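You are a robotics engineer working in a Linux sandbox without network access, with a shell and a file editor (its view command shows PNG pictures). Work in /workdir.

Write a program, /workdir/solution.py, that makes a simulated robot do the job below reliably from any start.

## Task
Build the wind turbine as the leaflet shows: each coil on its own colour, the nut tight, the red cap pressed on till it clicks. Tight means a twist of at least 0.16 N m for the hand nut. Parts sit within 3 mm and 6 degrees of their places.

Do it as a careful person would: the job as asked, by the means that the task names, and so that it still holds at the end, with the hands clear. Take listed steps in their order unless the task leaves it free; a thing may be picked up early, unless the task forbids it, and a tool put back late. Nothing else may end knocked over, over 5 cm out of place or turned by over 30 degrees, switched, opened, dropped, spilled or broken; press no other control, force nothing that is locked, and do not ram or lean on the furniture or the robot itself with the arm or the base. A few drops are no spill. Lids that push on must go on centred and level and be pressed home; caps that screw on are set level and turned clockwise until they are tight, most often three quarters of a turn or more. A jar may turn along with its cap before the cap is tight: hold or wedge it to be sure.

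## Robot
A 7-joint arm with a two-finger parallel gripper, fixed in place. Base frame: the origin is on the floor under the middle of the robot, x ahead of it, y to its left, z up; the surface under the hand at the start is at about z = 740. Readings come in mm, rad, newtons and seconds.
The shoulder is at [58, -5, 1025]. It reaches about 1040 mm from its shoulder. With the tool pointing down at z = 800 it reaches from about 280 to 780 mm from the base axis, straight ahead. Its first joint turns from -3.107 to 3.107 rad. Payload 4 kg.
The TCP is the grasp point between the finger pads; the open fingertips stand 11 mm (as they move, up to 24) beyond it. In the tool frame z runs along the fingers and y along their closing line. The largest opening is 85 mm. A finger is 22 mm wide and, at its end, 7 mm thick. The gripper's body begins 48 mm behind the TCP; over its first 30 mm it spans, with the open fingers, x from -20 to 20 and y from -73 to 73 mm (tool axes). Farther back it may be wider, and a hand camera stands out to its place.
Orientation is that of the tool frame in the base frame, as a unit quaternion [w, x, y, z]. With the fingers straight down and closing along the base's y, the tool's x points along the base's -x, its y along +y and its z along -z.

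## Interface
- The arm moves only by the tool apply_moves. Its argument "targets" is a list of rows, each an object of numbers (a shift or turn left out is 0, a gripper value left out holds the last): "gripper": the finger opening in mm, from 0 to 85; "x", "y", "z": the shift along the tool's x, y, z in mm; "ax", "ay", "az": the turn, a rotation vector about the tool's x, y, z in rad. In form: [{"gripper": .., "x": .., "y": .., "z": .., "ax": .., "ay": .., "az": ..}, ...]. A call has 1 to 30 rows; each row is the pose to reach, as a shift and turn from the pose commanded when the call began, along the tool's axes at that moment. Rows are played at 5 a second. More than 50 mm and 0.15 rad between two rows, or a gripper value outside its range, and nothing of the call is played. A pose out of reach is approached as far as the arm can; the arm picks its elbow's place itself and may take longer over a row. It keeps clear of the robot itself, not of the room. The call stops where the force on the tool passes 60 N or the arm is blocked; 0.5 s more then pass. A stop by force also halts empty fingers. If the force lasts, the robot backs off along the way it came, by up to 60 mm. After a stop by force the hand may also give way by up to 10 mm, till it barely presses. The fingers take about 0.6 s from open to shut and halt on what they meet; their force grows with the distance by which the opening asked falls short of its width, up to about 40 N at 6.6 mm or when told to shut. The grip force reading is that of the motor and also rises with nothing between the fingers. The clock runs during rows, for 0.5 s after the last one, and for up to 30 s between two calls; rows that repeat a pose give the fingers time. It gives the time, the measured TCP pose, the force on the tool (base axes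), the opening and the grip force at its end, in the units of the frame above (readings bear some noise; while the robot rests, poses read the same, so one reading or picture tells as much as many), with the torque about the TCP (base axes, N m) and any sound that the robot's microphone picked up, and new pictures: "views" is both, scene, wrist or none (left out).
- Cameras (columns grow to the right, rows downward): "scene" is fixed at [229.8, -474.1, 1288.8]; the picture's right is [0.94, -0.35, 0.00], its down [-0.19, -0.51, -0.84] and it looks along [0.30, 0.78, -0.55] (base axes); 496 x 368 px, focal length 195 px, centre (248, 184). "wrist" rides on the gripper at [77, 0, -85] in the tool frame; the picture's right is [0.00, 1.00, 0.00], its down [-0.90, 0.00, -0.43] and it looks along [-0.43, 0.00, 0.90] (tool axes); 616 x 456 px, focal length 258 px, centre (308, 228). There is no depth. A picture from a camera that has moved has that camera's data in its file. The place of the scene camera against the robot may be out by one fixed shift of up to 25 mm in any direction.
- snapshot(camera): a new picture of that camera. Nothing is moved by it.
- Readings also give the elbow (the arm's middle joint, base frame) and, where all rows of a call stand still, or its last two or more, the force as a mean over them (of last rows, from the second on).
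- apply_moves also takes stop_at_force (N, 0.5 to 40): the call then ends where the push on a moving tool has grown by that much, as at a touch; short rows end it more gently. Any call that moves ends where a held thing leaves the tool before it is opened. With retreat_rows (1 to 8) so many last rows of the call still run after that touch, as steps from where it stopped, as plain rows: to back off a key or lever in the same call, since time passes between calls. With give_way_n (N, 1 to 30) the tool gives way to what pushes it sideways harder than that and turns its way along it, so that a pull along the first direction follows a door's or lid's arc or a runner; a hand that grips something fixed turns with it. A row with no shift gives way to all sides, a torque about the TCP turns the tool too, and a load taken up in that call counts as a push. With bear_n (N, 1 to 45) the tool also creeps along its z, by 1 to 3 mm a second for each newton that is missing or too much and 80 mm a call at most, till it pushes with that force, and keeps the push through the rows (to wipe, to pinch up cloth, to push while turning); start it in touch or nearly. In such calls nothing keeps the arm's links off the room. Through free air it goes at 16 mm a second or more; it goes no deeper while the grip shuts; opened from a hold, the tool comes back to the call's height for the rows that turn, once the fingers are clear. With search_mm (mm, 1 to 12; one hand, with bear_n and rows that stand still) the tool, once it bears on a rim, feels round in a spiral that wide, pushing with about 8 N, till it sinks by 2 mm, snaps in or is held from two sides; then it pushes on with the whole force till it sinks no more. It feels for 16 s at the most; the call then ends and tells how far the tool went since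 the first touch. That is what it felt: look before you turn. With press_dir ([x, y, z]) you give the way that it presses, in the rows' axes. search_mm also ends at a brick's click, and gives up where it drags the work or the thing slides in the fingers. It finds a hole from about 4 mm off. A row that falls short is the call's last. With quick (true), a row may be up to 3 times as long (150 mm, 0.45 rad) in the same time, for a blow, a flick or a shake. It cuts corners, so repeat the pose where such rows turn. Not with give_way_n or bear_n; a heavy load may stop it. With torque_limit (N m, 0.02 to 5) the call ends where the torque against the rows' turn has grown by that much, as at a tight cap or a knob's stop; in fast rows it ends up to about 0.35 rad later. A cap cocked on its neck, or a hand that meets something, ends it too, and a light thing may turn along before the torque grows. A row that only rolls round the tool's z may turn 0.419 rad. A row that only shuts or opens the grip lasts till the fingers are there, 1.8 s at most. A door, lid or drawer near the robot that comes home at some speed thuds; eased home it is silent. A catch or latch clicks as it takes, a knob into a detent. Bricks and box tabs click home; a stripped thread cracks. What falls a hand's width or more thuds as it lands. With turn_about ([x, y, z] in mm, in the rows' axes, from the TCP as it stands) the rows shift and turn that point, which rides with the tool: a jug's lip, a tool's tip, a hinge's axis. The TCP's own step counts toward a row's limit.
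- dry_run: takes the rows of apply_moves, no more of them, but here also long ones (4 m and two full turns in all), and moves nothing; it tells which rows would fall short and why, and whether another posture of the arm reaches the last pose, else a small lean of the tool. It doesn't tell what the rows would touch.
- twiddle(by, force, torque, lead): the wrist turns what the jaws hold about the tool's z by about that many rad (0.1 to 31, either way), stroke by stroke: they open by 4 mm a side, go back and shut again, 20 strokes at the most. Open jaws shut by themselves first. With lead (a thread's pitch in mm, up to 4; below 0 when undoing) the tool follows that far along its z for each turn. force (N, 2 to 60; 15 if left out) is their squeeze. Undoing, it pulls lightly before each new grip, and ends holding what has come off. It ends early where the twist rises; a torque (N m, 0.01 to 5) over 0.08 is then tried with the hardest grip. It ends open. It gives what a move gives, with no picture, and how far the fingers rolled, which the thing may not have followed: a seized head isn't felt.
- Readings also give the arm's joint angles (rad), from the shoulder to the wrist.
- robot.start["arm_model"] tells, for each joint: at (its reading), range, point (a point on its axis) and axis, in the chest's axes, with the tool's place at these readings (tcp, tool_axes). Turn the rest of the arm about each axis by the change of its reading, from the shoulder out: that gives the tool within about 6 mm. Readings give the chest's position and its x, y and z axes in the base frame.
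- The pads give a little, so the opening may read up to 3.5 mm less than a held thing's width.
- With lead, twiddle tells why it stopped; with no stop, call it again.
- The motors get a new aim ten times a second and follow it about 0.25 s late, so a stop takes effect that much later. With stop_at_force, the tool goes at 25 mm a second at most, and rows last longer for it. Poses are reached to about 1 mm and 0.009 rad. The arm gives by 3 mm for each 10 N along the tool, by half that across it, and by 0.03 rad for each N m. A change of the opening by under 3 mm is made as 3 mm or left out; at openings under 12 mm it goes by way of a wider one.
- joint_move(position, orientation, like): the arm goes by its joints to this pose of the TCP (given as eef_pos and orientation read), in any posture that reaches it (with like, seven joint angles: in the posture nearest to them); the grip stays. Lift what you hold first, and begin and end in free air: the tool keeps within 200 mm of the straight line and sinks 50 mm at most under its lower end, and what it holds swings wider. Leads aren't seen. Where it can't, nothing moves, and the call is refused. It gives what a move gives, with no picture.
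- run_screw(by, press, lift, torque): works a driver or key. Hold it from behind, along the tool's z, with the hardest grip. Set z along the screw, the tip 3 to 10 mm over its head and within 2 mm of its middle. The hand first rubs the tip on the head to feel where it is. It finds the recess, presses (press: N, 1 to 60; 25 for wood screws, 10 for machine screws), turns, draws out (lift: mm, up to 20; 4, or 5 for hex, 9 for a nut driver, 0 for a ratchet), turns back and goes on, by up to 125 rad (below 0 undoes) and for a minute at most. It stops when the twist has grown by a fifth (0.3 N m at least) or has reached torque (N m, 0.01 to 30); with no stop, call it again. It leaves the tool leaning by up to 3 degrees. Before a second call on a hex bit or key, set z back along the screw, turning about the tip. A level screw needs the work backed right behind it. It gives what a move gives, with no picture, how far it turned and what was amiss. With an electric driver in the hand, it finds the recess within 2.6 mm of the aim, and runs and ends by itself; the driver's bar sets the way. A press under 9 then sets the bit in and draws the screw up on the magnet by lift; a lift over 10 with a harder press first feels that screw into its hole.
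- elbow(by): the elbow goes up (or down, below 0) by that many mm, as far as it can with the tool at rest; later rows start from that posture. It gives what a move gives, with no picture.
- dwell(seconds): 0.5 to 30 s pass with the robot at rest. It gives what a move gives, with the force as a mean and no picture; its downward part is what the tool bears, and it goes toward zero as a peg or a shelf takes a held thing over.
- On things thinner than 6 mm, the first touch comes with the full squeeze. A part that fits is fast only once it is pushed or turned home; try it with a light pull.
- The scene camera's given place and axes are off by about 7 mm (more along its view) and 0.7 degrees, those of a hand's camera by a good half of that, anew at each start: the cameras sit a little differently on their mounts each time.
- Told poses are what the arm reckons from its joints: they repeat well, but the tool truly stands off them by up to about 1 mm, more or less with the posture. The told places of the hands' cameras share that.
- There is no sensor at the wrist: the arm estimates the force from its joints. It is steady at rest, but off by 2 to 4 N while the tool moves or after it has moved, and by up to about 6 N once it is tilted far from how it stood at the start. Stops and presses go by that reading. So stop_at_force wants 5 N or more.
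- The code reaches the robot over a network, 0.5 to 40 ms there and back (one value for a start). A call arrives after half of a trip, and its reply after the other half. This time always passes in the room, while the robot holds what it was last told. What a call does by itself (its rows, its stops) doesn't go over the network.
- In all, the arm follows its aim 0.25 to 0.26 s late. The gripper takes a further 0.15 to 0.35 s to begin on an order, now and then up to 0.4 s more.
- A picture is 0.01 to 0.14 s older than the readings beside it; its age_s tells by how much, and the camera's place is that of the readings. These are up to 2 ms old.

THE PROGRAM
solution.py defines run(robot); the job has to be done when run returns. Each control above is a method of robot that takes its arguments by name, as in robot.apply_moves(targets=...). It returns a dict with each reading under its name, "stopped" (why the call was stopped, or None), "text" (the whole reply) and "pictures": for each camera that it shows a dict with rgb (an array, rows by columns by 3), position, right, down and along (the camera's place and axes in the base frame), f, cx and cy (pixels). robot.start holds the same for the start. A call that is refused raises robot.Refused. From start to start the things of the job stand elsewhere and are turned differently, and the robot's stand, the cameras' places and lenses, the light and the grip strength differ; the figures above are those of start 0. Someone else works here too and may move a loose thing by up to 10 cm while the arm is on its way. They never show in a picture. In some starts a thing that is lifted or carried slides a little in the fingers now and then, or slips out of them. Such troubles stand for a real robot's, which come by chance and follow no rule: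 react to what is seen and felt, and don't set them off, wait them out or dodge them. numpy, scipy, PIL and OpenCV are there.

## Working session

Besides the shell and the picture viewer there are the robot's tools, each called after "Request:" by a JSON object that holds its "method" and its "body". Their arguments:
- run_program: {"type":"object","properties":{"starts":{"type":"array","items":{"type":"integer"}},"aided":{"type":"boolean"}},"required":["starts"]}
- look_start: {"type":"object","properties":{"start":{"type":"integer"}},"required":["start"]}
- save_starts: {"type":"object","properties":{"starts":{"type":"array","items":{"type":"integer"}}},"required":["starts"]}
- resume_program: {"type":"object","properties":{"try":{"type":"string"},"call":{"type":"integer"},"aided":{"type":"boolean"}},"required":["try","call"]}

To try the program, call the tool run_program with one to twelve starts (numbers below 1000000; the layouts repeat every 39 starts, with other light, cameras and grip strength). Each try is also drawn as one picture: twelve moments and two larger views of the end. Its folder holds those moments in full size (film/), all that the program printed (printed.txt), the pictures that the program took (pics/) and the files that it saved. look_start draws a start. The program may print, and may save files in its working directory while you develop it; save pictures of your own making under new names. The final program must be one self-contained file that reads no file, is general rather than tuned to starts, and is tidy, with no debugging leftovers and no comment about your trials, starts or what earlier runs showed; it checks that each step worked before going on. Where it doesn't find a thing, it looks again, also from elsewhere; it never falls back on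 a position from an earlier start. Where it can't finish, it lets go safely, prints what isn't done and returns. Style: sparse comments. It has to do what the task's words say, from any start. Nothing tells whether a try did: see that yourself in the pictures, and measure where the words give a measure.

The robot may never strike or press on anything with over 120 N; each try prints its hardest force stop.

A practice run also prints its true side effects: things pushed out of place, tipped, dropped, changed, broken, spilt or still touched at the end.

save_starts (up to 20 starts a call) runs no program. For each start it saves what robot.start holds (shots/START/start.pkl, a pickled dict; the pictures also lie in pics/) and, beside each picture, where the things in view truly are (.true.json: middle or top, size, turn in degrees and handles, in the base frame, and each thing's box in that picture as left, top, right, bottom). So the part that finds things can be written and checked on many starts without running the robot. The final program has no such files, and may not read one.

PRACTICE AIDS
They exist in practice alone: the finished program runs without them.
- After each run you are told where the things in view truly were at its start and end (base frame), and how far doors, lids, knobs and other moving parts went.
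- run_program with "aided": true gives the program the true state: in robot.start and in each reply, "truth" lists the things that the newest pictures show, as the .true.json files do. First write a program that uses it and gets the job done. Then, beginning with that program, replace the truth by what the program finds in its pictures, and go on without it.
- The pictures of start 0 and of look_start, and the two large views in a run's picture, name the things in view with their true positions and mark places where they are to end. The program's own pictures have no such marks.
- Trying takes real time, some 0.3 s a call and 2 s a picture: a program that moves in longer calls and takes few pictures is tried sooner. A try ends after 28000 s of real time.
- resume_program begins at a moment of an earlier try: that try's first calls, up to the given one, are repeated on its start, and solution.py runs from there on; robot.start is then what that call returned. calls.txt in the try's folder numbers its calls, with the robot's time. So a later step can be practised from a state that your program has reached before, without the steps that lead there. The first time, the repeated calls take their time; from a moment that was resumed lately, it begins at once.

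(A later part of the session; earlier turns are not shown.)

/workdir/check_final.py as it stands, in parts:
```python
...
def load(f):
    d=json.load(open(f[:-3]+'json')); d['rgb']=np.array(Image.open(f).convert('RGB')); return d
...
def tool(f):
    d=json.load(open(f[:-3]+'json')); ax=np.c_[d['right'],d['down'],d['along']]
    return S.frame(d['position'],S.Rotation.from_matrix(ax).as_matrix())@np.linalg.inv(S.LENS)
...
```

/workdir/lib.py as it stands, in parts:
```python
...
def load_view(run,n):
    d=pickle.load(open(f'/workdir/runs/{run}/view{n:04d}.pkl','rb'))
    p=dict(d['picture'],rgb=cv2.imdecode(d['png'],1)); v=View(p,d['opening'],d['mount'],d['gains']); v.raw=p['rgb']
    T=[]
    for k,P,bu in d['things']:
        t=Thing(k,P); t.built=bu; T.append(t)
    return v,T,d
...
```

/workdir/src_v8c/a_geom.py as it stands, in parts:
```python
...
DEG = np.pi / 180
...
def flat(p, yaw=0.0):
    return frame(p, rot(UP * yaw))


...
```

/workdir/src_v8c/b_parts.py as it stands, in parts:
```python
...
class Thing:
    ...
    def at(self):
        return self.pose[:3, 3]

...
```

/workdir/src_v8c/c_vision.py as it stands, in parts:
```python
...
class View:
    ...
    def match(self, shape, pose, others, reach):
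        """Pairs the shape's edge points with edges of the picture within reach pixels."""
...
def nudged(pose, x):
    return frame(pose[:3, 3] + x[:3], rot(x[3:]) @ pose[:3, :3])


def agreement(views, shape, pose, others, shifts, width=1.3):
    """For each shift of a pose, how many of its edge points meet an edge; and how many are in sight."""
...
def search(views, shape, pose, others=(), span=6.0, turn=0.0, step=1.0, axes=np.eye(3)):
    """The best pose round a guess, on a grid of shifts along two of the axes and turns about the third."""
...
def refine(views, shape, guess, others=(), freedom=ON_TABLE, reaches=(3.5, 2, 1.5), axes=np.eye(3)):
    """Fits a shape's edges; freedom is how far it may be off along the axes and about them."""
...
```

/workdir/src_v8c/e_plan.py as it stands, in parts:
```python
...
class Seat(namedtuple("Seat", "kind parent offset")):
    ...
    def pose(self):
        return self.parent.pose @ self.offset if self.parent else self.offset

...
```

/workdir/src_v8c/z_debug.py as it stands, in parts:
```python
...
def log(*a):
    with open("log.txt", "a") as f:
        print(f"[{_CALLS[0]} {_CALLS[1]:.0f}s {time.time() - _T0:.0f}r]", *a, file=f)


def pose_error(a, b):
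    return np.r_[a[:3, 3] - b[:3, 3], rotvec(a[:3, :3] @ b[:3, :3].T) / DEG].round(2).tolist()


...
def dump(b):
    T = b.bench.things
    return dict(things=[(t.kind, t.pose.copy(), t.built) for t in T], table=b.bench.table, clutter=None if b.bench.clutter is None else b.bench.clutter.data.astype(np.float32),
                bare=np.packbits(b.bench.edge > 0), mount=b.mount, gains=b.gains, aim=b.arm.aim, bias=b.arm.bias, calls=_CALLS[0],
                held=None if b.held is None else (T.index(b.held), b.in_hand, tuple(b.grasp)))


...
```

View /workdir/v/a.png

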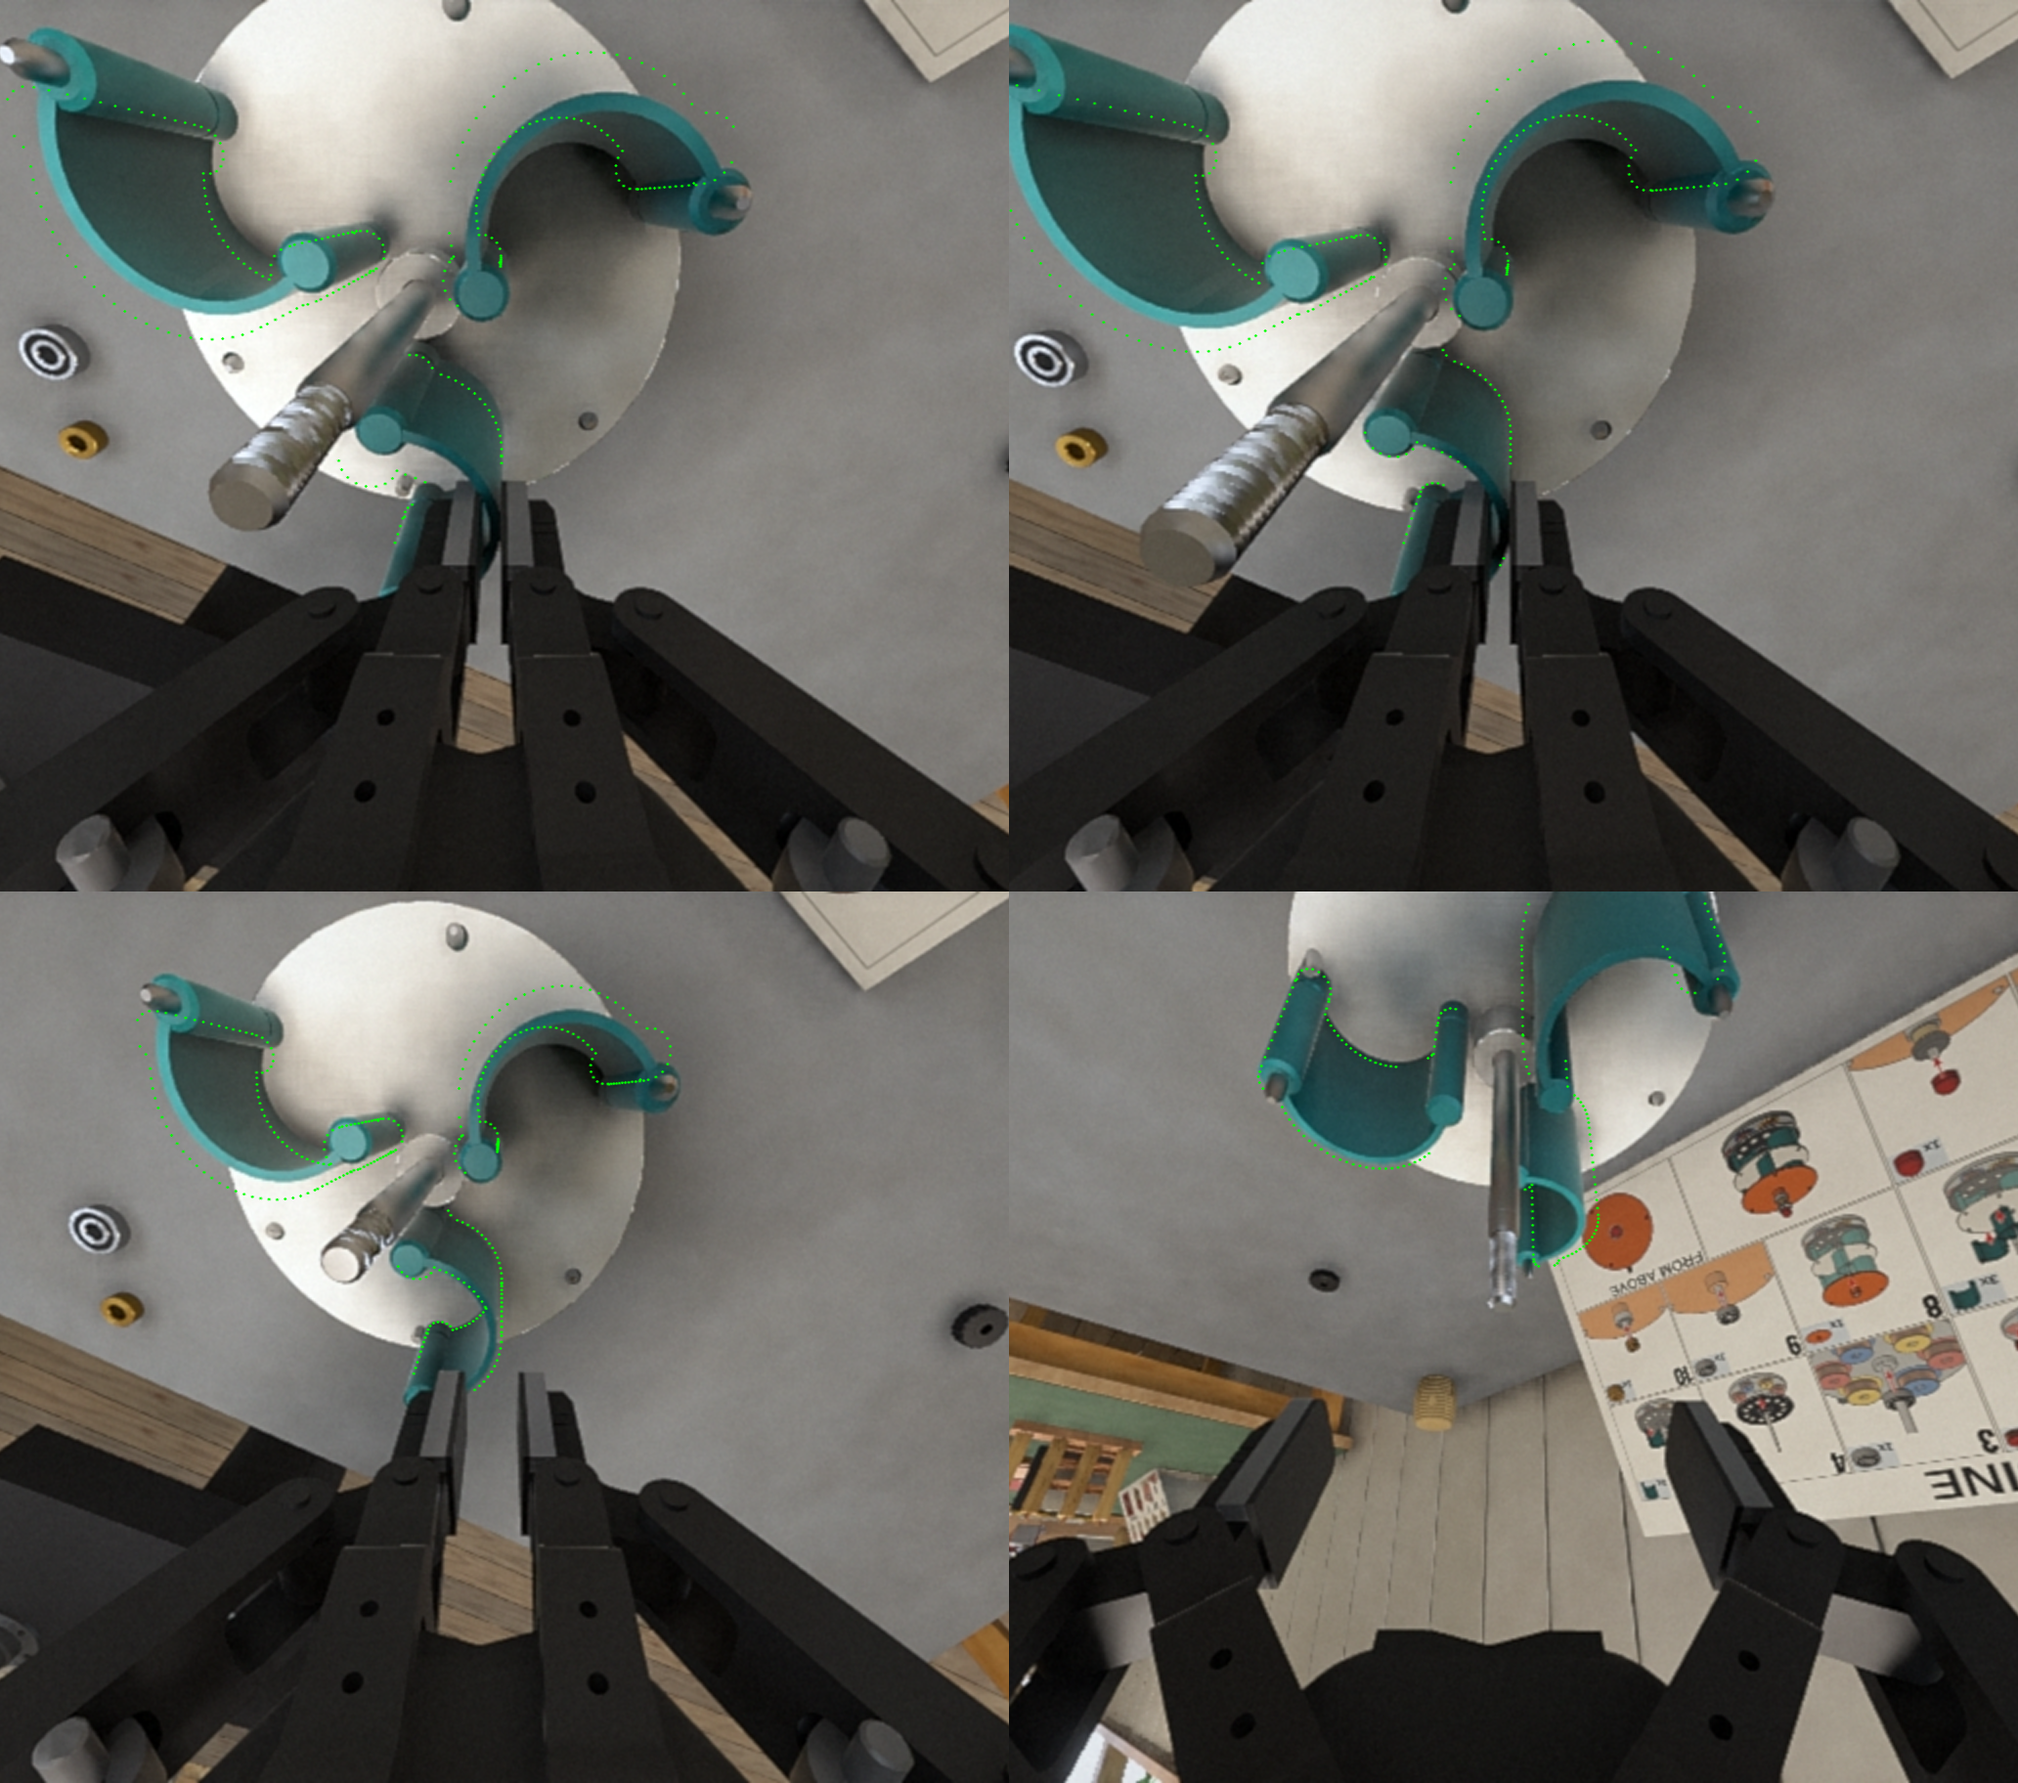

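View /workdir/v/b.png

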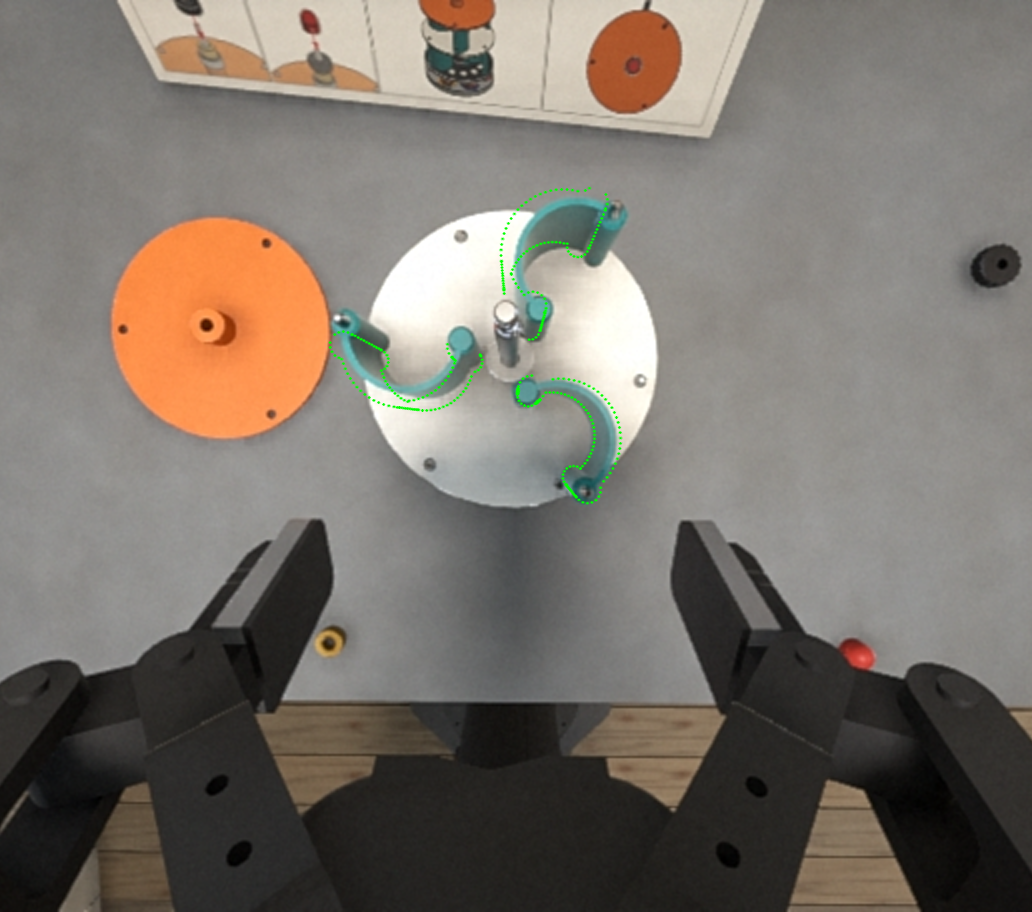

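```bash
cd /workdir && python3 - <<'P'
import glob,re,collections
import numpy as np
sl=[];down=collections.defaultdict(list);pl=collections.defaultdict(list)
for f in sorted(glob.glob('runs/0[345]*/log.txt')):
    kind=None;last=None;L=open(f).read().splitlines()
    for i,l in enumerate(L):
        m=re.search(r'over the seat of (.*)',l)
        if m: kind=m[1]
        m=re.search(r'plan (\D+) \d',l)
        if m: kind=m[1]
        if 'SLID' in l:
            v=eval(re.search(r'hold (\[.*?\])',l)[1]); sl.append((round(float(np.linalg.norm(v[:3])),1),kind,f[5:-8]))
        m=re.search(r' down (\S+)',l)
        if m and 'run down' not in l and 'go down' not in l: last=float(m[1])
        m=re.search(r'placed (\D+) (\[.*?\]) (\S+) (\d+)',l)
        if m and last is not None:
            down[m[1]].append((last,f[5:-8])); pl[m[1]].append((float(m[3]),eval(m[2]),f[5:-8])); last=None
print(len(sl)); print(sorted(s for s in sl if s[0]>3)[::-1])
for k,v in down.items():
    a=np.array([x[0] for x in v]); print(k,len(a),np.percentile(a,[0,50,95,99,100]).round(1),[x for x in v if x[0]>1.8 and k not in('nut','cap')][:12])
for k,v in pl.items():
    q=np.array([x[0] for x in v]); print(k,np.percentile(q,[0,1,5,50]).round(2), 'yaw',np.percentile([abs(x[1][5]) for x in v],[50,95,99,100]).round(1))
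P
cat src/c3_stray.py; sed -n 1,200p src/c2_survey.py | grep -n "def \|class "
```

```text
94
[(14.0, 'scoop', '051_start1042'), (12.2, 'scoop', '036_start30'), (10.2, 'scoop', '036_start30'), (10.1, 'scoop', '051_start1043'), (9.9, 'scoop', '051_start1043'), (8.5, 'scoop', '046_start611'), (8.3, 'scoop', '050_start1035'), (7.4, 'scoop', '048_start1017'), (7.4, 'magnet disc', '033_start49'), (7.3, 'scoop', '050_start1032'), (7.3, 'scoop', '041_start100'), (7.3, 'magnet disc', '036_start74'), (6.8, 'scoop', '033_start49'), (6.7, 'scoop', '050_start1034'), (6.5, 'scoop', '033_start91'), (6.4, 'magnet disc', '050_start1039'), (6.4, 'cover disc', '048_start1019'), (6.3, 'scoop', '036_start92'), (6.2, 'scoop', '046_start281'), (6.2, 'magnet disc', '033_start140'), (5.9, 'scoop', '051_start1049'), (5.9, 'scoop', '050_start1029'), (5.9, 'scoop', '048_start1021'), (5.8, 'scoop', '046_start611'), (5.6, 'scoop', '033_start49'), (5.4, 'scoop', '048_start1026'), (5.3, 'scoop', '033_start136'), (5.3, 'pegged disc', '051_start1052'), (4.8, 'scoop', '046_start242'), (4.8, 'red coil', '051_start1043'), (4.6, 'scoop', '048_start1021'), (4.6, 'red coil', '050_start1039'), (4.6, 'cover disc', '050_start1032'), (4.4, 'pegged disc', '051_start1042'), (4.3, 'cover disc', '046_start281'), (4.2, 'nut', '039_start92'), (4.1, 'blue coil', '048_start1014'), (3.8, 'scoop', '050_start1029'), (3.8, 'red coil', '046_start201'), (3.7, 'scoop', '034_start93'), (3.5, 'scoop', '046_start777001'), (3.4, 'scoop', '050_start1035'), (3.4, 'scoop', '046_start281'), (3.4, 'blue coil', '033_start91'), (3.4, 'bearing', '046_start281'), (3.3, 'scoop', '051_start1051'), (3.3, 'blue coil', '036_start92'), (3.2, 'scoop', '034_start93'), (3.1, 'scoop', '051_start1048'), (3.1, 'scoop', '049_start1014')]
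yellow coil 148 [-1.1 -0.2  0.4  0.6  2. ] [(1.99, '048_start1016')]
blue coil 150 [-0.9 -0.2  0.5  0.6  1.1] []
red coil 150 [-0.8 -0.1  0.5  0.8  2.4] [(2.45, '034_start79')]
bearing 147 [-0.7  0.   0.8  2.4  3.1] [(3.08, '046_start281'), (2.74, '051_start1042'), (2.04, '051_start1051')]
magnet disc 78 [-0.5  0.1  0.8  6.3  6.5] [(6.5, '033_start140'), (2.24, '033_start157'), (6.25, '050_start1039')]
scoop 470 [-1.4 -0.1  0.8  1.6  8.5] [(3.47, '036_start34'), (3.3, '046_start500'), (2.14, '046_start777001'), (8.52, '047_start199')]
pegged disc 75 [-0.4  0.   0.5  0.8  1.1] []
cover disc 74 [-0.7 -0.2  0.4  4.5  6.2] [(6.18, '048_start1019'), (3.87, '051_start1042')]
bush 81 [-0.8 -0.1  0.7  1.5  1.8] [(1.82, '051_start1042')]
nut 99 [-1.1  8.5  9.7 10.  10.1] []
cap 104 [-1.3  2.1  2.9  3.   3.2] []
yellow coil [0.68 0.74 0.81 0.92] yaw [0. 0. 0. 0.]
blue coil [0.76 0.77 0.8  0.87] yaw [0. 0. 0. 0.]
red coil [0.67 0.69 0.74 0.88] yaw [0. 0. 0. 0.]
bearing [0.2  0.84 0.89 0.98] yaw [0. 0. 0. 0.]
magnet disc [0.78 0.81 0.89 0.92] yaw [0.1 0.3 0.4 0.4]
scoop [0.44 0.67 0.73 0.86] yaw [0.2 0.8 1.8 5.2]
pegged disc [0.62 0.75 0.87 0.95] yaw [0.1 0.4 0.7 0.9]
cover disc [0.44 0.63 0.72 0.8 ] yaw [0.1 0.3 0.4 0.4]
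bush [0.45 0.47 0.52 0.7 ] yaw [0. 0. 0. 0.]
nut [0.57 0.63 0.71 0.84] yaw [0. 0. 0. 0.]
cap [0.   0.54 0.57 0.74] yaw [0.  0.  0.  0.6]
# ---------------------------------------------------------------- finding a part that has fallen

def grid(*ticks):
    return np.array(list(itertools.product(*ticks)), float)


def resting(kind, tilts, turns=24):
    """Poses of a part at these tilts, with its middle over the origin and its lowest point level with that."""
    poses = []
    for tilt in tilts:
        pose = frame([0, 0, 0], rot([tilt * DEG, 0, 0])) @ frame(-UP * SHAPES[kind].height / 2)
        pose = raised(pose, -Thing(kind, pose).bottom)
        count = turns if abs(tilt) == 90 else 24 if tilt or kind == "scoop" else 1
        poses += [flat([0, 0, 0], k * 15 * DEG) @ pose for k in range(count)]
    return poses


def scan(views, kind, tilts, points, others, width):
    """For each resting pose, its best merit over the points and the pose at that point; the best come first."""
    centre, found = points.mean(0), []
    for pose in resting(kind, tilts, 24 if kind == "cap" else 12):
        score, count = agreement(views, SHAPES[kind], shifted(pose, centre), others, points - centre, width)
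        found.append((score.max() / (count + 30), shifted(pose, points[score.argmax()])))
    return sorted(found, key=lambda f: -f[0])


def suspects(chart, kind, things, bare, near):
    """Things on the table or on a plate that may be the part; first those that look it, and are near a point."""
    shape, found = SHAPES[kind], []
    tilts = (0, 90) if shape.radius < 20 else (0, 90, -90) if kind == "scoop" else (0, 7)
    ticks = np.arange(-30, 30, 2 if shape.radius < 20 else 3)
    plates = [t for t in things if t.shape.radius > 80]
    plates = [t for t in plates if not t.built] + [t for t in plates if t.built][-1:]
    tiles = [*(np.r_[CORNER + 30, chart.table] + 60 * grid(range(15), range(26), [0])),
             *(t.at + d for t in plates for d in grid((-60, 0, 60), (-60, 0, 60), [t.shape.thickness]))]
    for centre in tiles:
        points = centre + grid(ticks, ticks, [0])
        free = bare[tuple(((points[:, :2] - CORNER) / CELL).astype(int).clip(0, np.array(CELLS) - 1).T)]
        for t in things:
            if -30 < centre[2] - t.at[2] < (4 if t.shape.radius > 80 else t.shape.height - 11):
                free &= np.linalg.norm((points - t.middle)[:, :2], axis=1) > t.shape.radius
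        if free.any() and (views := chart.best_views(centre)):
            merit, pose = scan(views, kind, tilts, points[free], [t for t in things if t.built], 1.3)[0]
            found.append((merit - min(gap(centre, near) / 2500, 0.15), Thing(kind, pose)))
    ranked = [thing for _, thing in sorted(found, key=lambda f: -f[0])]
    return [t for k, t in enumerate(ranked[:20]) if all(gap(t.middle, u.middle) > shape.radius for u in ranked[:k])]


def settled(part, levels):
    """The pose of a part if it stood or lay flat on the nearest of some levels."""
    tilt, middle = tilt_of(part.pose), part.middle
    line = unit(np.cross(UP, part.pose[:3, 2]))
    pose = frame(middle, rot(line * -wrap(tilt, np.pi / 2))) @ frame(-middle) @ part.pose
    bottom = Thing(part.kind, pose).bottom
    return raised(pose, min(levels - bottom, key=abs))


def fit_stray(views, guess, others, table):
    """Fits a part that may lie, lean or stand on something, near a guess."""
    kind, shape, fits = guess.kind, guess.shape, []
    tilts = {"scoop": (0, 20, -20, 75, -75, 90, -90), "cap": (0, 25, 65, 90, 135, 170)}.get(
        kind, (0, 25, 45, 65, 90) if shape.radius < 20 else (0, 5, 10))
    points = np.r_[guess.middle[:2], guess.bottom] + grid(range(-10, 11, 2), range(-10, 11, 2), range(-8, 17, 4))
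    for pose in [guess.pose] + [pose for _, pose in scan(views, kind, tilts, points, others, 2.2)[:5]]:
        for reaches in ((5, 3.5), (2.5, 1.5)):
            if kind.endswith("disc"):
                pose = search(views, shape, pose, others, 0, 60 * DEG, axes=pose[:3, :3])
            fit = refine(views, shape, pose, others, (5, 5, 5, 0.3, 0.3, 0.3), reaches, pose[:3, :3])
            pose = fit.pose
        fits.append(fit)
    free = max(fits, key=lambda f: f.quality - (Thing(kind, f.pose).bottom < table - 3))
    levels = np.array([table] + [t.at[2] + t.shape.thickness for t in others
                                 if t.shape.radius > 80 and gap(t.at, guess.middle) < 95])
    fit = better(refine(views, shape, settled(Thing(kind, free.pose), levels), others), free)
    log("   stray", kind, "free", round(free.quality, 2), Thing(kind, free.pose).middle, round(tilt_of(free.pose) / DEG), "->", round(fit.quality, 2), Thing(kind, fit.pose).middle, round(tilt_of(fit.pose) / DEG), fit.count)  #dbg
    return fit._replace(pose=find_pegs(views, kind, fit.pose))
6:def turned(probes, limit, step):
11:def ringed(*sets):
34:class Chart:
37:    def __init__(self, views, table, built=()):
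41:    def weights(self, view, built):
54:    def warp(self, view, image, height):
61:    def layer(self, channel, height):
70:    def value(self, channel, height, point):
73:    def candidates(self, kind):
79:        def moved(channel, offset):
96:    def best_views(self, point, count=3):
100:    def examine(self, kind, guess, others):
112:    def find(self, wanted, known, least=0.5):
131:    def stub_behind(self, base):
136:    def clutter(self, things):
152:def disk(radius):
156:def opened(mask, radius):
160:def patches(mask, area):
165:def table_pixels(view, valid):
176:def overlap(a, b):
185:def white_balance(views, table):
```

```bash
cd /workdir && nproc && cat > t48.py <<'P'
exec(open('lib.py').read())
import re
from multiprocessing import Pool
SP=np.arange(-20,20.1,1.0)
def scores(v,T):
    plate=[t for t in T if t.built and t.shape.radius>80][-1]
    if getattr(plate.shape,'pegs',None) is None: return None
    parts=[t for t in T if t.built and t.at[2]>=plate.at[2]]
    out=[]
    for a in SP*DEG:
        ch=plate.pose@flat([0,0,0],a)@inv(plate.pose)
        out.append([agreement([v],t.shape,ch@t.pose,[o for o in T if o is not t and o not in parts],np.zeros((1,3)))[0][0] for t in parts])
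    return plate.kind,np.array(out)
def job(run):
    res=[];L=open(f'runs/{run}/log.txt').read().splitlines()
    for l in L:
        m=re.match(r'\[(\d+) .*(track (magnet|pegged) disc (\[.*?\]) (\S+) (\d+)|placed scoop)',l)
        if not m or not os.path.exists(f'runs/{run}/view{int(m[1]):04d}.pkl'): continue
        v,T,d=load_view(run,int(m[1]))
        if m[4] and float(m[5])>0.45 and int(m[6])>=25:
            e=np.array(eval(m[4])); plate=[t for t in T if t.built and t.shape.radius>80][-1]
            ch=nudged(plate.pose,np.r_[e[:3],e[3:]*DEG])@inv(plate.pose)
            for t in T:
                if t.built: t.pose=ch@t.pose
        if d['held'] is not None: T[d['held'][0]].pose=v.tool@d['held'][1]
        t0=time.process_time(); r=scores(v,T)
        if r: res.append((run,int(m[1]),'track' if m[4] else 'placed',None if d['held'] is None else T[d['held'][0]].kind,r[0],r[1],time.process_time()-t0))
    return res
runs=[os.path.basename(r) for r in sorted(glob.glob('runs/05[01]*')+glob.glob('runs/046*'))]
with Pool(6) as p: R=sum(p.map(job,runs),[])
pickle.dump(R,open('spin.pkl','wb')); print(len(R),np.mean([r[-1] for r in R]))
P
OMP_NUM_THREADS=1 timeout 570 python3 t48.py
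```

```text
2
518 0.33674170623359084
```

```bash
cd /workdir && cat > t49.py <<'P'
import pickle,numpy as np,collections
np.set_printoptions(suppress=True,precision=1,linewidth=200)
R=pickle.load(open('spin.pkl','rb')); SP=np.arange(-20,20.1,1.0)
G=collections.defaultdict(list)
for run,n,what,held,kind,S,t in R:
    s=S.sum(1); near=s[abs(SP)<=1].max(); far=s[abs(SP)>=4]; 
    if abs(SP[s.argmax()])>1: print(run,n,what,held,kind,S.shape[1]-1,'best',SP[s.argmax()],'gain',round(s.max()-near,1), round(near,1))
    G[(kind,what,held,S.shape[1]-1)].append((near-far.max(),near-np.median(far)))
for k in sorted(G,key=str): a=np.array(G[k]); print(k,len(a),'margin',np.percentile(a[:,0],[0,10,50,90]),'over median',np.percentile(a[:,1],[0,10,50,90]))
P
python3 t49.py
```

```text
046_start199 275 placed None pegged disc 1 best -20.0 gain 0.0 0.0
046_start199 285 track scoop pegged disc 1 best -2.0 gain 1.0 64.3
046_start199 307 placed None pegged disc 2 best -20.0 gain 0.0 0.0
046_start500 282 placed None pegged disc 1 best 3.0 gain 1.0 74.6
046_start611 270 track scoop pegged disc 1 best -2.0 gain 0.5 61.2
046_start777001 275 placed None pegged disc 1 best -20.0 gain 0.0 0.0
046_start777001 285 track scoop pegged disc 1 best -2.0 gain 0.0 60.5
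046_start777001 307 placed None pegged disc 2 best -20.0 gain 0.0 0.0
050_start1033 284 track scoop pegged disc 1 best -2.0 gain 0.3 73.4
050_start1037 319 track scoop pegged disc 2 best -2.0 gain 0.2 81.0
050_start1041 265 track scoop pegged disc 1 best -2.0 gain 0.9 57.4
051_start1042 335 track scoop pegged disc 2 best -8.0 gain 166.1 44.1
051_start1042 340 track scoop pegged disc 2 best -7.0 gain 156.8 48.6
051_start1042 346 placed None pegged disc 2 best -7.0 gain 172.2 84.4
051_start1042 348 track None pegged disc 3 best -7.0 gain 7.8 120.5
051_start1042 359 track cover disc pegged disc 3 best -7.0 gain 6.0 33.3
051_start1042 364 track cover disc pegged disc 3 best -7.0 gain 16.6 17.0
051_start1042 372 track cover disc pegged disc 3 best -7.0 gain 14.5 21.9
051_start1042 380 track cover disc pegged disc 3 best -7.0 gain 16.1 19.1
051_start1042 388 track cover disc pegged disc 3 best -7.0 gain 16.3 13.2
051_start1042 435 track None pegged disc 3 best -8.0 gain 30.2 20.4
051_start1042 483 track cover disc pegged disc 3 best 3.0 gain 15.6 19.6
051_start1043 234 placed None magnet disc 2 best 2.0 gain 0.5 244.9
051_start1044 273 placed None pegged disc 1 best -2.0 gain 0.2 81.7
051_start1047 271 track scoop pegged disc 1 best -2.0 gain 0.6 58.2
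051_start1048 288 placed None pegged disc 2 best -20.0 gain 0.0 0.0
051_start1049 336 track pegged disc magnet disc 3 best -2.0 gain 0.9 1.1
051_start1049 370 track scoop pegged disc 1 best -2.0 gain 0.0 58.4
051_start1049 376 placed None pegged disc 1 best 3.0 gain 0.2 69.6
051_start1049 424 track None pegged disc 3 best -20.0 gain 0.0 0.0
051_start1049 450 track cover disc pegged disc 3 best -20.0 gain 3.5 3.9
051_start1051 314 track scoop pegged disc 0 best 3.0 gain 0.3 56.2
051_start1051 320 placed None pegged disc 0 best 3.0 gain 0.3 63.5
051_start1052 364 track None pegged disc 0 best 2.0 gain 0.6 31.0
051_start1052 474 track None pegged disc 3 best -20.0 gain 0.0 0.0
('magnet disc', 'placed', None, 0) 30 margin [38.7 42.8 52.5 58.5] over median [61.8 73.9 79.2 86.1]
('magnet disc', 'placed', None, 1) 30 margin [42.9 50.1 61.6 91.3] over median [ 72.6  75.   86.3 125.4]
('magnet disc', 'placed', None, 2) 30 margin [47.4 56.8 71.  96. ] over median [ 70.8  80.6  99.2 136.2]
('magnet disc', 'track', 'pegged disc', 3) 30 margin [-0.5 28.2 54.4 80.9] over median [  0.6  50.   85.3 125.7]
('magnet disc', 'track', 'scoop', 0) 30 margin [31.1 32.2 37.4 40.7] over median [40.5 47.3 53.1 58.9]
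('magnet disc', 'track', 'scoop', 1) 30 margin [33.1 34.  40.2 72.5] over median [45.9 49.9 53.7 90.2]
('magnet disc', 'track', 'scoop', 2) 31 margin [ 32.1  34.2  42.8 137.2] over median [ 45.8  48.8  57.2 160.4]
('magnet disc', 'track', None, 1) 2 margin [ 54.2  61.2  89.4 117.5] over median [128.9 137.1 170.  202.9]
('magnet disc', 'track', None, 3) 36 margin [  4.1 107.6 141.5 155.3] over median [  7.8 181.2 237.7 250.4]
('pegged disc', 'placed', None, 0) 34 margin [ 3.3  4.   8.3 13.6] over median [ 5.4  6.  10.7 17. ]
('pegged disc', 'placed', None, 1) 32 margin [ 0.   2.6 17.8 50.4] over median [ 0.  11.9 28.5 70.9]
('pegged disc', 'placed', None, 2) 33 margin [-172.2    3.5   36.3  120.7] over median [  0.   13.3  48.2 149.2]
('pegged disc', 'track', 'cover disc', 3) 38 margin [-16.6 -11.5  14.5  33.1] over median [ 0.   6.4 21.8 51. ]
('pegged disc', 'track', 'scoop', 0) 30 margin [ 2.3  3.5  5.9 11.1] over median [ 4.7  5.5  8.  14.4]
('pegged disc', 'track', 'scoop', 1) 30 margin [ 0.7  1.8 15.  43. ] over median [ 4.9  5.3 20.8 60.1]
('pegged disc', 'track', 'scoop', 2) 31 margin [-166.1    8.7   36.8  122.4] over median [ -0.1  18.   52.2 139.4]
('pegged disc', 'track', None, 0) 2 margin [ 4.5  5.4  9.2 13. ] over median [ 6.2  7.3 12.1 16.8]
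('pegged disc', 'track', None, 3) 39 margin [-30.2   6.6  94.7 116.5] over median [ -0.3  69.9 142.3 165.7]
```

```bash
cd /workdir && grep -H "placed scoop" runs/0[345]*/log.txt | python3 -c "
import sys,re
for l in sys.stdin:
    v=eval(re.search(r'scoop (\[.*?\])',l)[1]); q=float(l.split()[-2])
    if abs(v[5])>1.3 or q<0.62 or (v[0]**2+v[1]**2)**.5>1.5: print(l.strip())"
cat > t50.py <<'P'
exec(open('lib.py').read())
import re
for run in [os.path.basename(r) for r in sorted(glob.glob('runs/04[6-9]*')+glob.glob('runs/05[01]*'))]:
    if not os.path.exists(f'runs/{run}/log.txt'): continue
    L=open(f'runs/{run}/log.txt').read().splitlines()
    for i,l in enumerate(L):
        m=re.match(r'\[(\d+) .*track (magnet|pegged) disc (\[.*?\]) (\S+) (\d+)',l)
        if not m or 'travel' not in L[i-2] or not any('SURVEY' in x for x in L[i:i+40]) or 'track' not in L[i-3]: continue
        v,T,d=load_view(run,int(m[1])); e=np.array(eval(m[3])); plate=[t for t in T if t.built and t.shape.radius>80][-1]
        ch=nudged(plate.pose,np.r_[e[:3],e[3:]*DEG])@inv(plate.pose)
        for t in T:
            if t.built: t.pose=ch@t.pose
        for s in [t for t in T if t.built and t.kind=='scoop' and t.at[2]>plate.at[2]]:
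            o=[t for t in T if t is not s]
            f=refine([v],s.shape,s.pose,o,(2,2,1,0,0,0.05))
            g=refine([v],s.shape,search([v],s.shape,s.pose,o,8,12*DEG),o,(2,2,1,0,0,0.05))
            print(run,m[1],m[2],pose_error(f.pose,s.pose),round(f.quality,2),f.count,'|',pose_error(g.pose,s.pose),round(g.quality,2))
P
OMP_NUM_THREADS=1 timeout 500 python3 t50.py
```

```text
runs/033_start140/log.txt:[348 735s 807r]    placed scoop [0.27, -0.77, 0.12, 0.0, 0.0, -0.09] 0.02 330
runs/033_start140/log.txt:[348 735s 807r]    placed scoop [-0.9, 1.74, 0.11, 0.0, 0.0, 1.64] 0.05 351
runs/033_start157/log.txt:[292 628s 699r]    placed scoop [-1.35, -0.21, 0.03, 0.0, 0.0, -0.12] 0.02 297
runs/033_start157/log.txt:[292 628s 699r]    placed scoop [-1.38, -1.03, 0.19, 0.0, 0.0, 0.98] 0.02 323
runs/033_start157/log.txt:[292 628s 699r]    placed scoop [0.11, -0.67, 0.01, 0.0, 0.0, 0.07] 0.01 268
runs/033_start157/log.txt:[318 709s 902r]    placed scoop [-4.04, 1.15, -0.06, -0.0, 0.0, 3.58] 0.44 111
runs/033_start157/log.txt:[356 775s 971r]    placed scoop [1.21, 2.75, -0.02, 0.0, 0.0, -0.22] 0.03 332
runs/033_start157/log.txt:[356 775s 971r]    placed scoop [0.09, -0.11, 0.0, 0.0, 0.0, -0.14] 0.02 303
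runs/033_start157/log.txt:[356 775s 971r]    placed scoop [0.55, 0.18, -0.02, 0.0, 0.0, -0.36] 0.01 371
runs/034_start82/log.txt:[344 670s 1002r]    placed scoop [-0.65, 2.52, 0.04, 0.0, 0.0, 3.29] 0.72 74
runs/034_start83/log.txt:[353 696s 1046r]    placed scoop [0.02, -0.78, 0.67, 0.0, 0.0, 2.52] 0.64 89
runs/034_start93/log.txt:[285 545s 804r]    placed scoop [-1.92, 1.87, -0.18, 0.0, 0.0, -0.55] 0.11 180
runs/034_start93/log.txt:[285 545s 804r]    placed scoop [1.48, 0.86, 0.11, 0.0, 0.0, 1.57] 0.11 183
runs/034_start93/log.txt:[311 626s 1016r]    placed scoop [-0.47, -1.5, -0.02, 0.0, 0.0, -0.43] 0.84 126
runs/036_start92/log.txt:[348 721s 1005r]    placed scoop [1.15, -0.57, -0.01, 0.0, 0.0, 0.22] 0.03 296
runs/036_start92/log.txt:[348 721s 1005r]    placed scoop [1.62, 0.95, 0.03, 0.0, 0.0, -0.13] 0.03 350
runs/046_start199/log.txt:[275 534s 497r]    placed scoop [-0.58, -0.65, 0.42, 0.0, 0.0, -1.41] 0.91 93
runs/046_start199/log.txt:[307 588s 545r]    placed scoop [1.87, 0.5, 0.01, 0.0, 0.0, 0.07] 0.81 96
runs/046_start777001/log.txt:[307 595s 575r]    placed scoop [-0.03, 0.81, 0.09, 0.0, 0.0, 2.3] 0.86 124
runs/047_start199/log.txt:[348 676s 429r]    placed scoop [-0.72, 2.73, 0.22, 0.0, 0.0, 5.17] 0.84 99
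runs/048_start1014/log.txt:[382 777s 924r]    placed scoop [-0.08, -2.85, 0.28, 0.0, 0.0, 0.14] 0.1 247
runs/048_start1014/log.txt:[382 777s 924r]    placed scoop [1.03, -1.31, 0.12, 0.0, 0.0, 0.09] 0.08 213
runs/048_start1014/log.txt:[382 777s 924r]    placed scoop [-2.43, 1.16, 0.02, 0.0, 0.0, -1.12] 0.19 193
runs/048_start1014/log.txt:[425 898s 1169r]    placed scoop [0.46, -1.32, 0.13, 0.0, 0.0, 1.32] 0.09 82
runs/048_start1014/log.txt:[425 898s 1169r]    placed scoop [1.08, 0.95, -0.01, 0.0, 0.0, 1.69] 0.11 163
runs/048_start1014/log.txt:[425 898s 1169r]    placed scoop [-2.98, -0.23, 0.15, 0.0, 0.0, 0.13] 0.05 182
runs/048_start1014/log.txt:[512 1093s 1501r]    placed scoop [1.04, 0.87, 0.12, 0.0, 0.0, 1.84] 0.13 300
runs/048_start1014/log.txt:[572 1294s 1826r]    placed scoop [2.38, 0.12, 0.28, 0.0, 0.0, 1.26] 0.09 213
runs/048_start1014/log.txt:[651 1532s 2141r]    placed scoop [0.59, 0.43, 0.05, 0.0, 0.0, 2.18] 0.14 174
runs/048_start1014/log.txt:[731 1753s 2470r]    placed scoop [1.4, 0.97, 0.28, 0.0, 0.0, 1.49] 0.14 299
runs/048_start1014/log.txt:[794 1955s 2802r]    placed scoop [2.4, -0.12, 0.2, 0.0, 0.0, 0.66] 0.07 185
runs/048_start1014/log.txt:[872 2192s 3126r]    placed scoop [0.58, 0.46, 0.02, 0.0, 0.0, 1.29] 0.09 163
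runs/048_start1014/log.txt:[965 2442s 3470r]    placed scoop [1.31, 0.58, 0.22, 0.0, 0.0, 0.74] 0.17 301
runs/048_start1014/log.txt:[1038 2671s 3789r]    placed scoop [1.79, 0.12, 0.26, 0.0, 0.0, 1.59] 0.04 209
runs/048_start1014/log.txt:[1116 2906s 4083r]    placed scoop [0.83, 0.8, 0.02, 0.0, 0.0, 2.33] 0.12 172
runs/048_start1014/log.txt:[1208 3158s 4421r]    placed scoop [1.41, 0.34, 0.37, 0.0, 0.0, 1.12] 0.12 302
runs/048_start1014/log.txt:[1279 3385s 4746r]    placed scoop [1.86, -0.11, -0.01, 0.0, 0.0, 1.72] 0.11 216
runs/048_start1014/log.txt:[1358 3621s 5044r]    placed scoop [0.85, 0.45, 0.05, 0.0, 0.0, 1.99] 0.15 174
runs/048_start1014/log.txt:[1450 3871s 5352r]    placed scoop [1.47, 0.66, 0.02, 0.0, 0.0, 0.89] 0.14 299
runs/048_start1019/log.txt:[335 700s 778r]    placed scoop [1.41, 0.58, -0.07, 0.0, 0.0, 1.11] 0.92 89
runs/051_start1042/log.txt:[346 678s 808r]    placed scoop [-0.62, 1.5, -0.1, 0.0, 0.0, 1.59] 0.81 60
runs/051_start1052/log.txt:[366 748s 816r]    placed scoop [0.6, -0.97, 0.18, 0.0, 0.0, 2.47] 0.12 138
runs/051_start1052/log.txt:[366 748s 816r]    placed scoop [2.53, -0.66, 0.01, 0.0, 0.0, 0.98] 0.12 188
runs/051_start1052/log.txt:[366 748s 816r]    placed scoop [-2.5, 2.37, 0.06, 0.0, 0.0, -0.24] 0.11 239
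047_start199 303 pegged [0.0, 0.15, -0.02, 0.0, 0.0, -1.09] 0.85 131 | [0.0, 0.11, -0.05, 0.0, 0.0, -1.27] 0.86
047_start199 373 pegged [0.04, -0.17, 0.07, 0.0, 0.0, -0.71] 0.84 131 | [0.04, -0.17, 0.07, 0.0, 0.0, -0.71] 0.84
047_start199 373 pegged [-0.36, 0.38, -0.11, 0.0, 0.0, -0.19] 0.88 95 | [-0.34, 0.41, -0.15, 0.0, 0.0, -0.2] 0.86
048_start1014 512 pegged [0.05, -0.11, 0.08, 0.0, 0.0, 0.24] 0.9 131 | [0.05, -0.11, 0.08, 0.0, 0.0, 0.24] 0.9
048_start1014 512 pegged [0.5, 0.17, -0.15, 0.0, 0.0, -0.43] 0.9 98 | [0.51, 0.21, -0.17, 0.0, 0.0, -0.41] 0.91
048_start1014 572 pegged [0.19, -0.48, -0.13, 0.0, 0.0, 0.47] 0.88 131 | [0.17, -0.52, -0.15, 0.0, 0.0, 0.42] 0.92
048_start1014 572 pegged [0.14, 0.12, -0.2, 0.0, 0.0, 0.11] 0.95 97 | [0.14, 0.12, -0.2, 0.0, 0.0, 0.11] 0.95
048_start1014 651 pegged [-0.01, -0.25, -0.07, 0.0, 0.0, 0.31] 0.93 103 | [-0.01, -0.25, -0.07, 0.0, 0.0, 0.31] 0.93
048_start1014 651 pegged [0.49, 0.09, -0.21, 0.0, 0.0, -0.22] 0.89 97 | [0.5, 0.09, -0.25, 0.0, 0.0, -0.14] 0.89
048_start1014 731 pegged [0.08, -0.22, 0.05, 0.0, 0.0, 0.27] 0.9 131 | [0.08, -0.22, 0.05, 0.0, 0.0, 0.27] 0.9
048_start1014 731 pegged [0.54, 0.12, -0.1, 0.0, 0.0, -0.25] 0.94 97 | [0.56, 0.12, -0.11, 0.0, 0.0, -0.22] 0.95
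048_start1014 794 pegged [0.15, -0.53, 0.0, 0.0, 0.0, 0.65] 0.85 131 | [0.12, -0.57, -0.05, 0.0, 0.0, 0.66] 0.89
048_start1014 794 pegged [0.05, 0.15, -0.16, 0.0, 0.0, -0.03] 0.91 98 | [0.05, 0.15, -0.16, 0.0, 0.0, -0.03] 0.91
048_start1014 872 pegged [0.12, -0.15, 0.04, 0.0, 0.0, 0.14] 0.87 131 | [0.12, -0.15, 0.04, 0.0, 0.0, 0.14] 0.87
048_start1014 872 pegged [0.67, 0.13, -0.07, 0.0, 0.0, -0.31] 0.93 97 | [0.68, 0.12, -0.07, 0.0, 0.0, -0.26] 0.89
048_start1014 965 pegged [0.15, -0.51, 0.04, 0.0, 0.0, 0.48] 0.89 130 | [0.17, -0.53, 0.02, 0.0, 0.0, 0.49] 0.89
048_start1014 965 pegged [0.16, 0.06, -0.1, 0.0, 0.0, -0.17] 0.93 96 | [0.16, 0.06, -0.1, 0.0, 0.0, -0.17] 0.93
048_start1014 1038 pegged [0.1, -0.37, -0.11, 0.0, 0.0, 0.31] 0.96 103 | [0.1, -0.37, -0.11, 0.0, 0.0, 0.31] 0.96
048_start1014 1038 pegged [0.49, 0.14, -0.17, 0.0, 0.0, -0.2] 0.87 97 | [0.52, 0.15, -0.14, 0.0, 0.0, -0.21] 0.88
048_start1014 1116 pegged [0.02, -0.24, -0.04, 0.0, 0.0, 0.26] 0.92 103 | [0.02, -0.24, -0.04, 0.0, 0.0, 0.26] 0.92
048_start1014 1116 pegged [0.46, 0.19, -0.08, 0.0, 0.0, -0.34] 0.88 99 | [0.47, 0.2, -0.12, 0.0, 0.0, -0.38] 0.88
048_start1014 1208 pegged [0.07, -0.23, -0.03, 0.0, 0.0, 0.32] 0.93 103 | [0.07, -0.23, -0.03, 0.0, 0.0, 0.32] 0.93
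048_start1014 1208 pegged [0.57, 0.12, -0.15, 0.0, 0.0, -0.49] 0.94 98 | [0.59, 0.13, -0.15, 0.0, 0.0, -0.47] 0.93
048_start1014 1279 pegged [-0.05, -0.25, -0.06, 0.0, 0.0, 0.19] 0.92 103 | [-0.05, -0.25, -0.06, 0.0, 0.0, 0.19] 0.92
048_start1014 1279 pegged [0.5, 0.04, -0.1, 0.0, 0.0, -0.64] 0.94 99 | [0.5, 0.02, -0.09, 0.0, 0.0, -0.63] 0.94
048_start1014 1358 pegged [0.06, -0.53, 0.0, 0.0, 0.0, 0.59] 0.91 131 | [0.05, -0.6, -0.05, 0.0, 0.0, 0.52] 0.95
048_start1014 1358 pegged [0.14, 0.16, -0.07, 0.0, 0.0, -0.1] 0.86 98 | [0.14, 0.16, -0.07, 0.0, 0.0, -0.1] 0.86
048_start1014 1450 pegged [0.03, -0.23, 0.07, 0.0, 0.0, 0.28] 0.87 131 | [0.03, -0.23, 0.07, 0.0, 0.0, 0.28] 0.87
048_start1014 1450 pegged [0.55, 0.07, -0.11, 0.0, 0.0, -0.47] 0.9 99 | [0.59, 0.05, -0.11, 0.0, 0.0, -0.48] 0.89
048_start1026 418 pegged [0.21, 0.07, -0.11, 0.0, 0.0, -0.42] 0.91 93 | [0.21, 0.07, -0.11, 0.0, 0.0, -0.42] 0.91
048_start1026 418 pegged [-0.1, 0.21, -0.03, 0.0, 0.0, -0.11] 0.9 113 | [-0.1, 0.21, -0.03, 0.0, 0.0, -0.11] 0.9
048_start1026 418 pegged [-0.37, 0.01, -0.02, 0.0, 0.0, -0.11] 0.84 130 | [-0.37, 0.01, -0.02, 0.0, 0.0, -0.11] 0.84
048_start1027 342 pegged [0.18, 0.08, -0.13, 0.0, 0.0, -0.15] 0.95 102 | [0.18, 0.08, -0.13, 0.0, 0.0, -0.15] 0.95
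048_start1027 420 pegged [0.26, 0.22, -0.06, 0.0, 0.0, -0.05] 0.89 132 | [0.26, 0.22, -0.06, 0.0, 0.0, -0.05] 0.89
048_start1027 420 pegged [0.57, -0.1, 0.01, 0.0, 0.0, 0.44] 0.8 116 | [0.57, -0.06, 0.0, 0.0, 0.0, 0.37] 0.79
048_start1027 420 pegged [0.11, -0.15, -0.24, 0.0, 0.0, -1.22] 0.95 79 | [0.14, -0.13, -0.26, 0.0, 0.0, -1.39] 0.95
050_start1035 321 magnet [0.58, -0.26, 0.06, 0.0, 0.0, -0.2] 0.91 145 | [0.58, -0.26, 0.06, 0.0, 0.0, -0.2] 0.91
050_start1035 321 magnet [-0.67, -0.74, 0.16, 0.0, 0.0, -1.09] 0.68 145 | [-0.67, -0.75, 0.16, 0.0, 0.0, -1.02] 0.66
050_start1035 321 magnet [0.08, 0.42, -0.05, 0.0, 0.0, -0.05] 0.93 79 | [0.08, 0.42, -0.05, 0.0, 0.0, -0.05] 0.93
051_start1042 437 pegged [-0.03, -0.39, -0.24, 0.0, 0.0, 0.22] 0.89 97 | [-0.03, -0.39, -0.24, 0.0, 0.0, 0.22] 0.89
051_start1042 437 pegged [0.08, 0.51, 0.08, 0.0, 0.0, 0.45] 0.87 112 | [0.05, 0.54, 0.04, 0.0, 0.0, 0.17] 0.87
051_start1042 437 pegged [1.77, -3.09, 0.45, 0.0, 0.0, 6.21] 0.73 124 | [1.8, -3.76, -0.1, 0.0, 0.0, 9.34] 0.91
051_start1049 426 pegged [-0.05, 0.03, -0.16, 0.0, 0.0, -0.2] 0.88 101 | [0.01, 0.01, -0.22, 0.0, 0.0, -0.52] 0.88
051_start1049 426 pegged [0.33, 0.25, 0.08, 0.0, 0.0, 0.41] 0.79 118 | [0.33, 0.25, 0.08, 0.0, 0.0, 0.41] 0.79
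051_start1049 426 pegged [0.26, 0.05, -0.25, 0.0, 0.0, -0.1] 0.92 77 | [0.26, 0.05, -0.25, 0.0, 0.0, -0.1] 0.92
051_start1051 274 magnet [-0.38, -0.29, 0.29, 0.0, 0.0, -0.39] 0.85 144 | [-0.38, -0.29, 0.29, 0.0, 0.0, -0.39] 0.85
051_start1051 274 magnet [0.38, -0.01, 0.19, 0.0, 0.0, -0.18] 0.9 144 | [0.38, -0.01, 0.19, 0.0, 0.0, -0.18] 0.9
051_start1051 274 magnet [0.26, 0.35, 0.01, 0.0, 0.0, 0.07] 0.89 109 | [0.26, 0.45, -0.06, 0.0, 0.0, -0.41] 0.86
051_start1052 269 magnet [0.01, 0.05, -0.06, 0.0, 0.0, -0.15] 0.96 79 | [0.01, 0.05, -0.06, 0.0, 0.0, -0.15] 0.96
051_start1052 476 pegged [0.36, 0.33, -0.05, 0.0, 0.0, -0.17] 0.91 94 | [0.45, 0.32, -0.16, 0.0, 0.0, -0.18] 0.93
051_start1052 476 pegged [0.35, 0.27, -0.01, 0.0, 0.0, -0.56] 0.87 130 | [0.35, 0.27, -0.01, 0.0, 0.0, -0.56] 0.87
051_start1052 476 pegged [-0.38, -0.03, -0.0, 0.0, 0.0, 0.17] 0.85 116 | [-0.38, -0.03, -0.0, 0.0, 0.0, 0.17] 0.85
```

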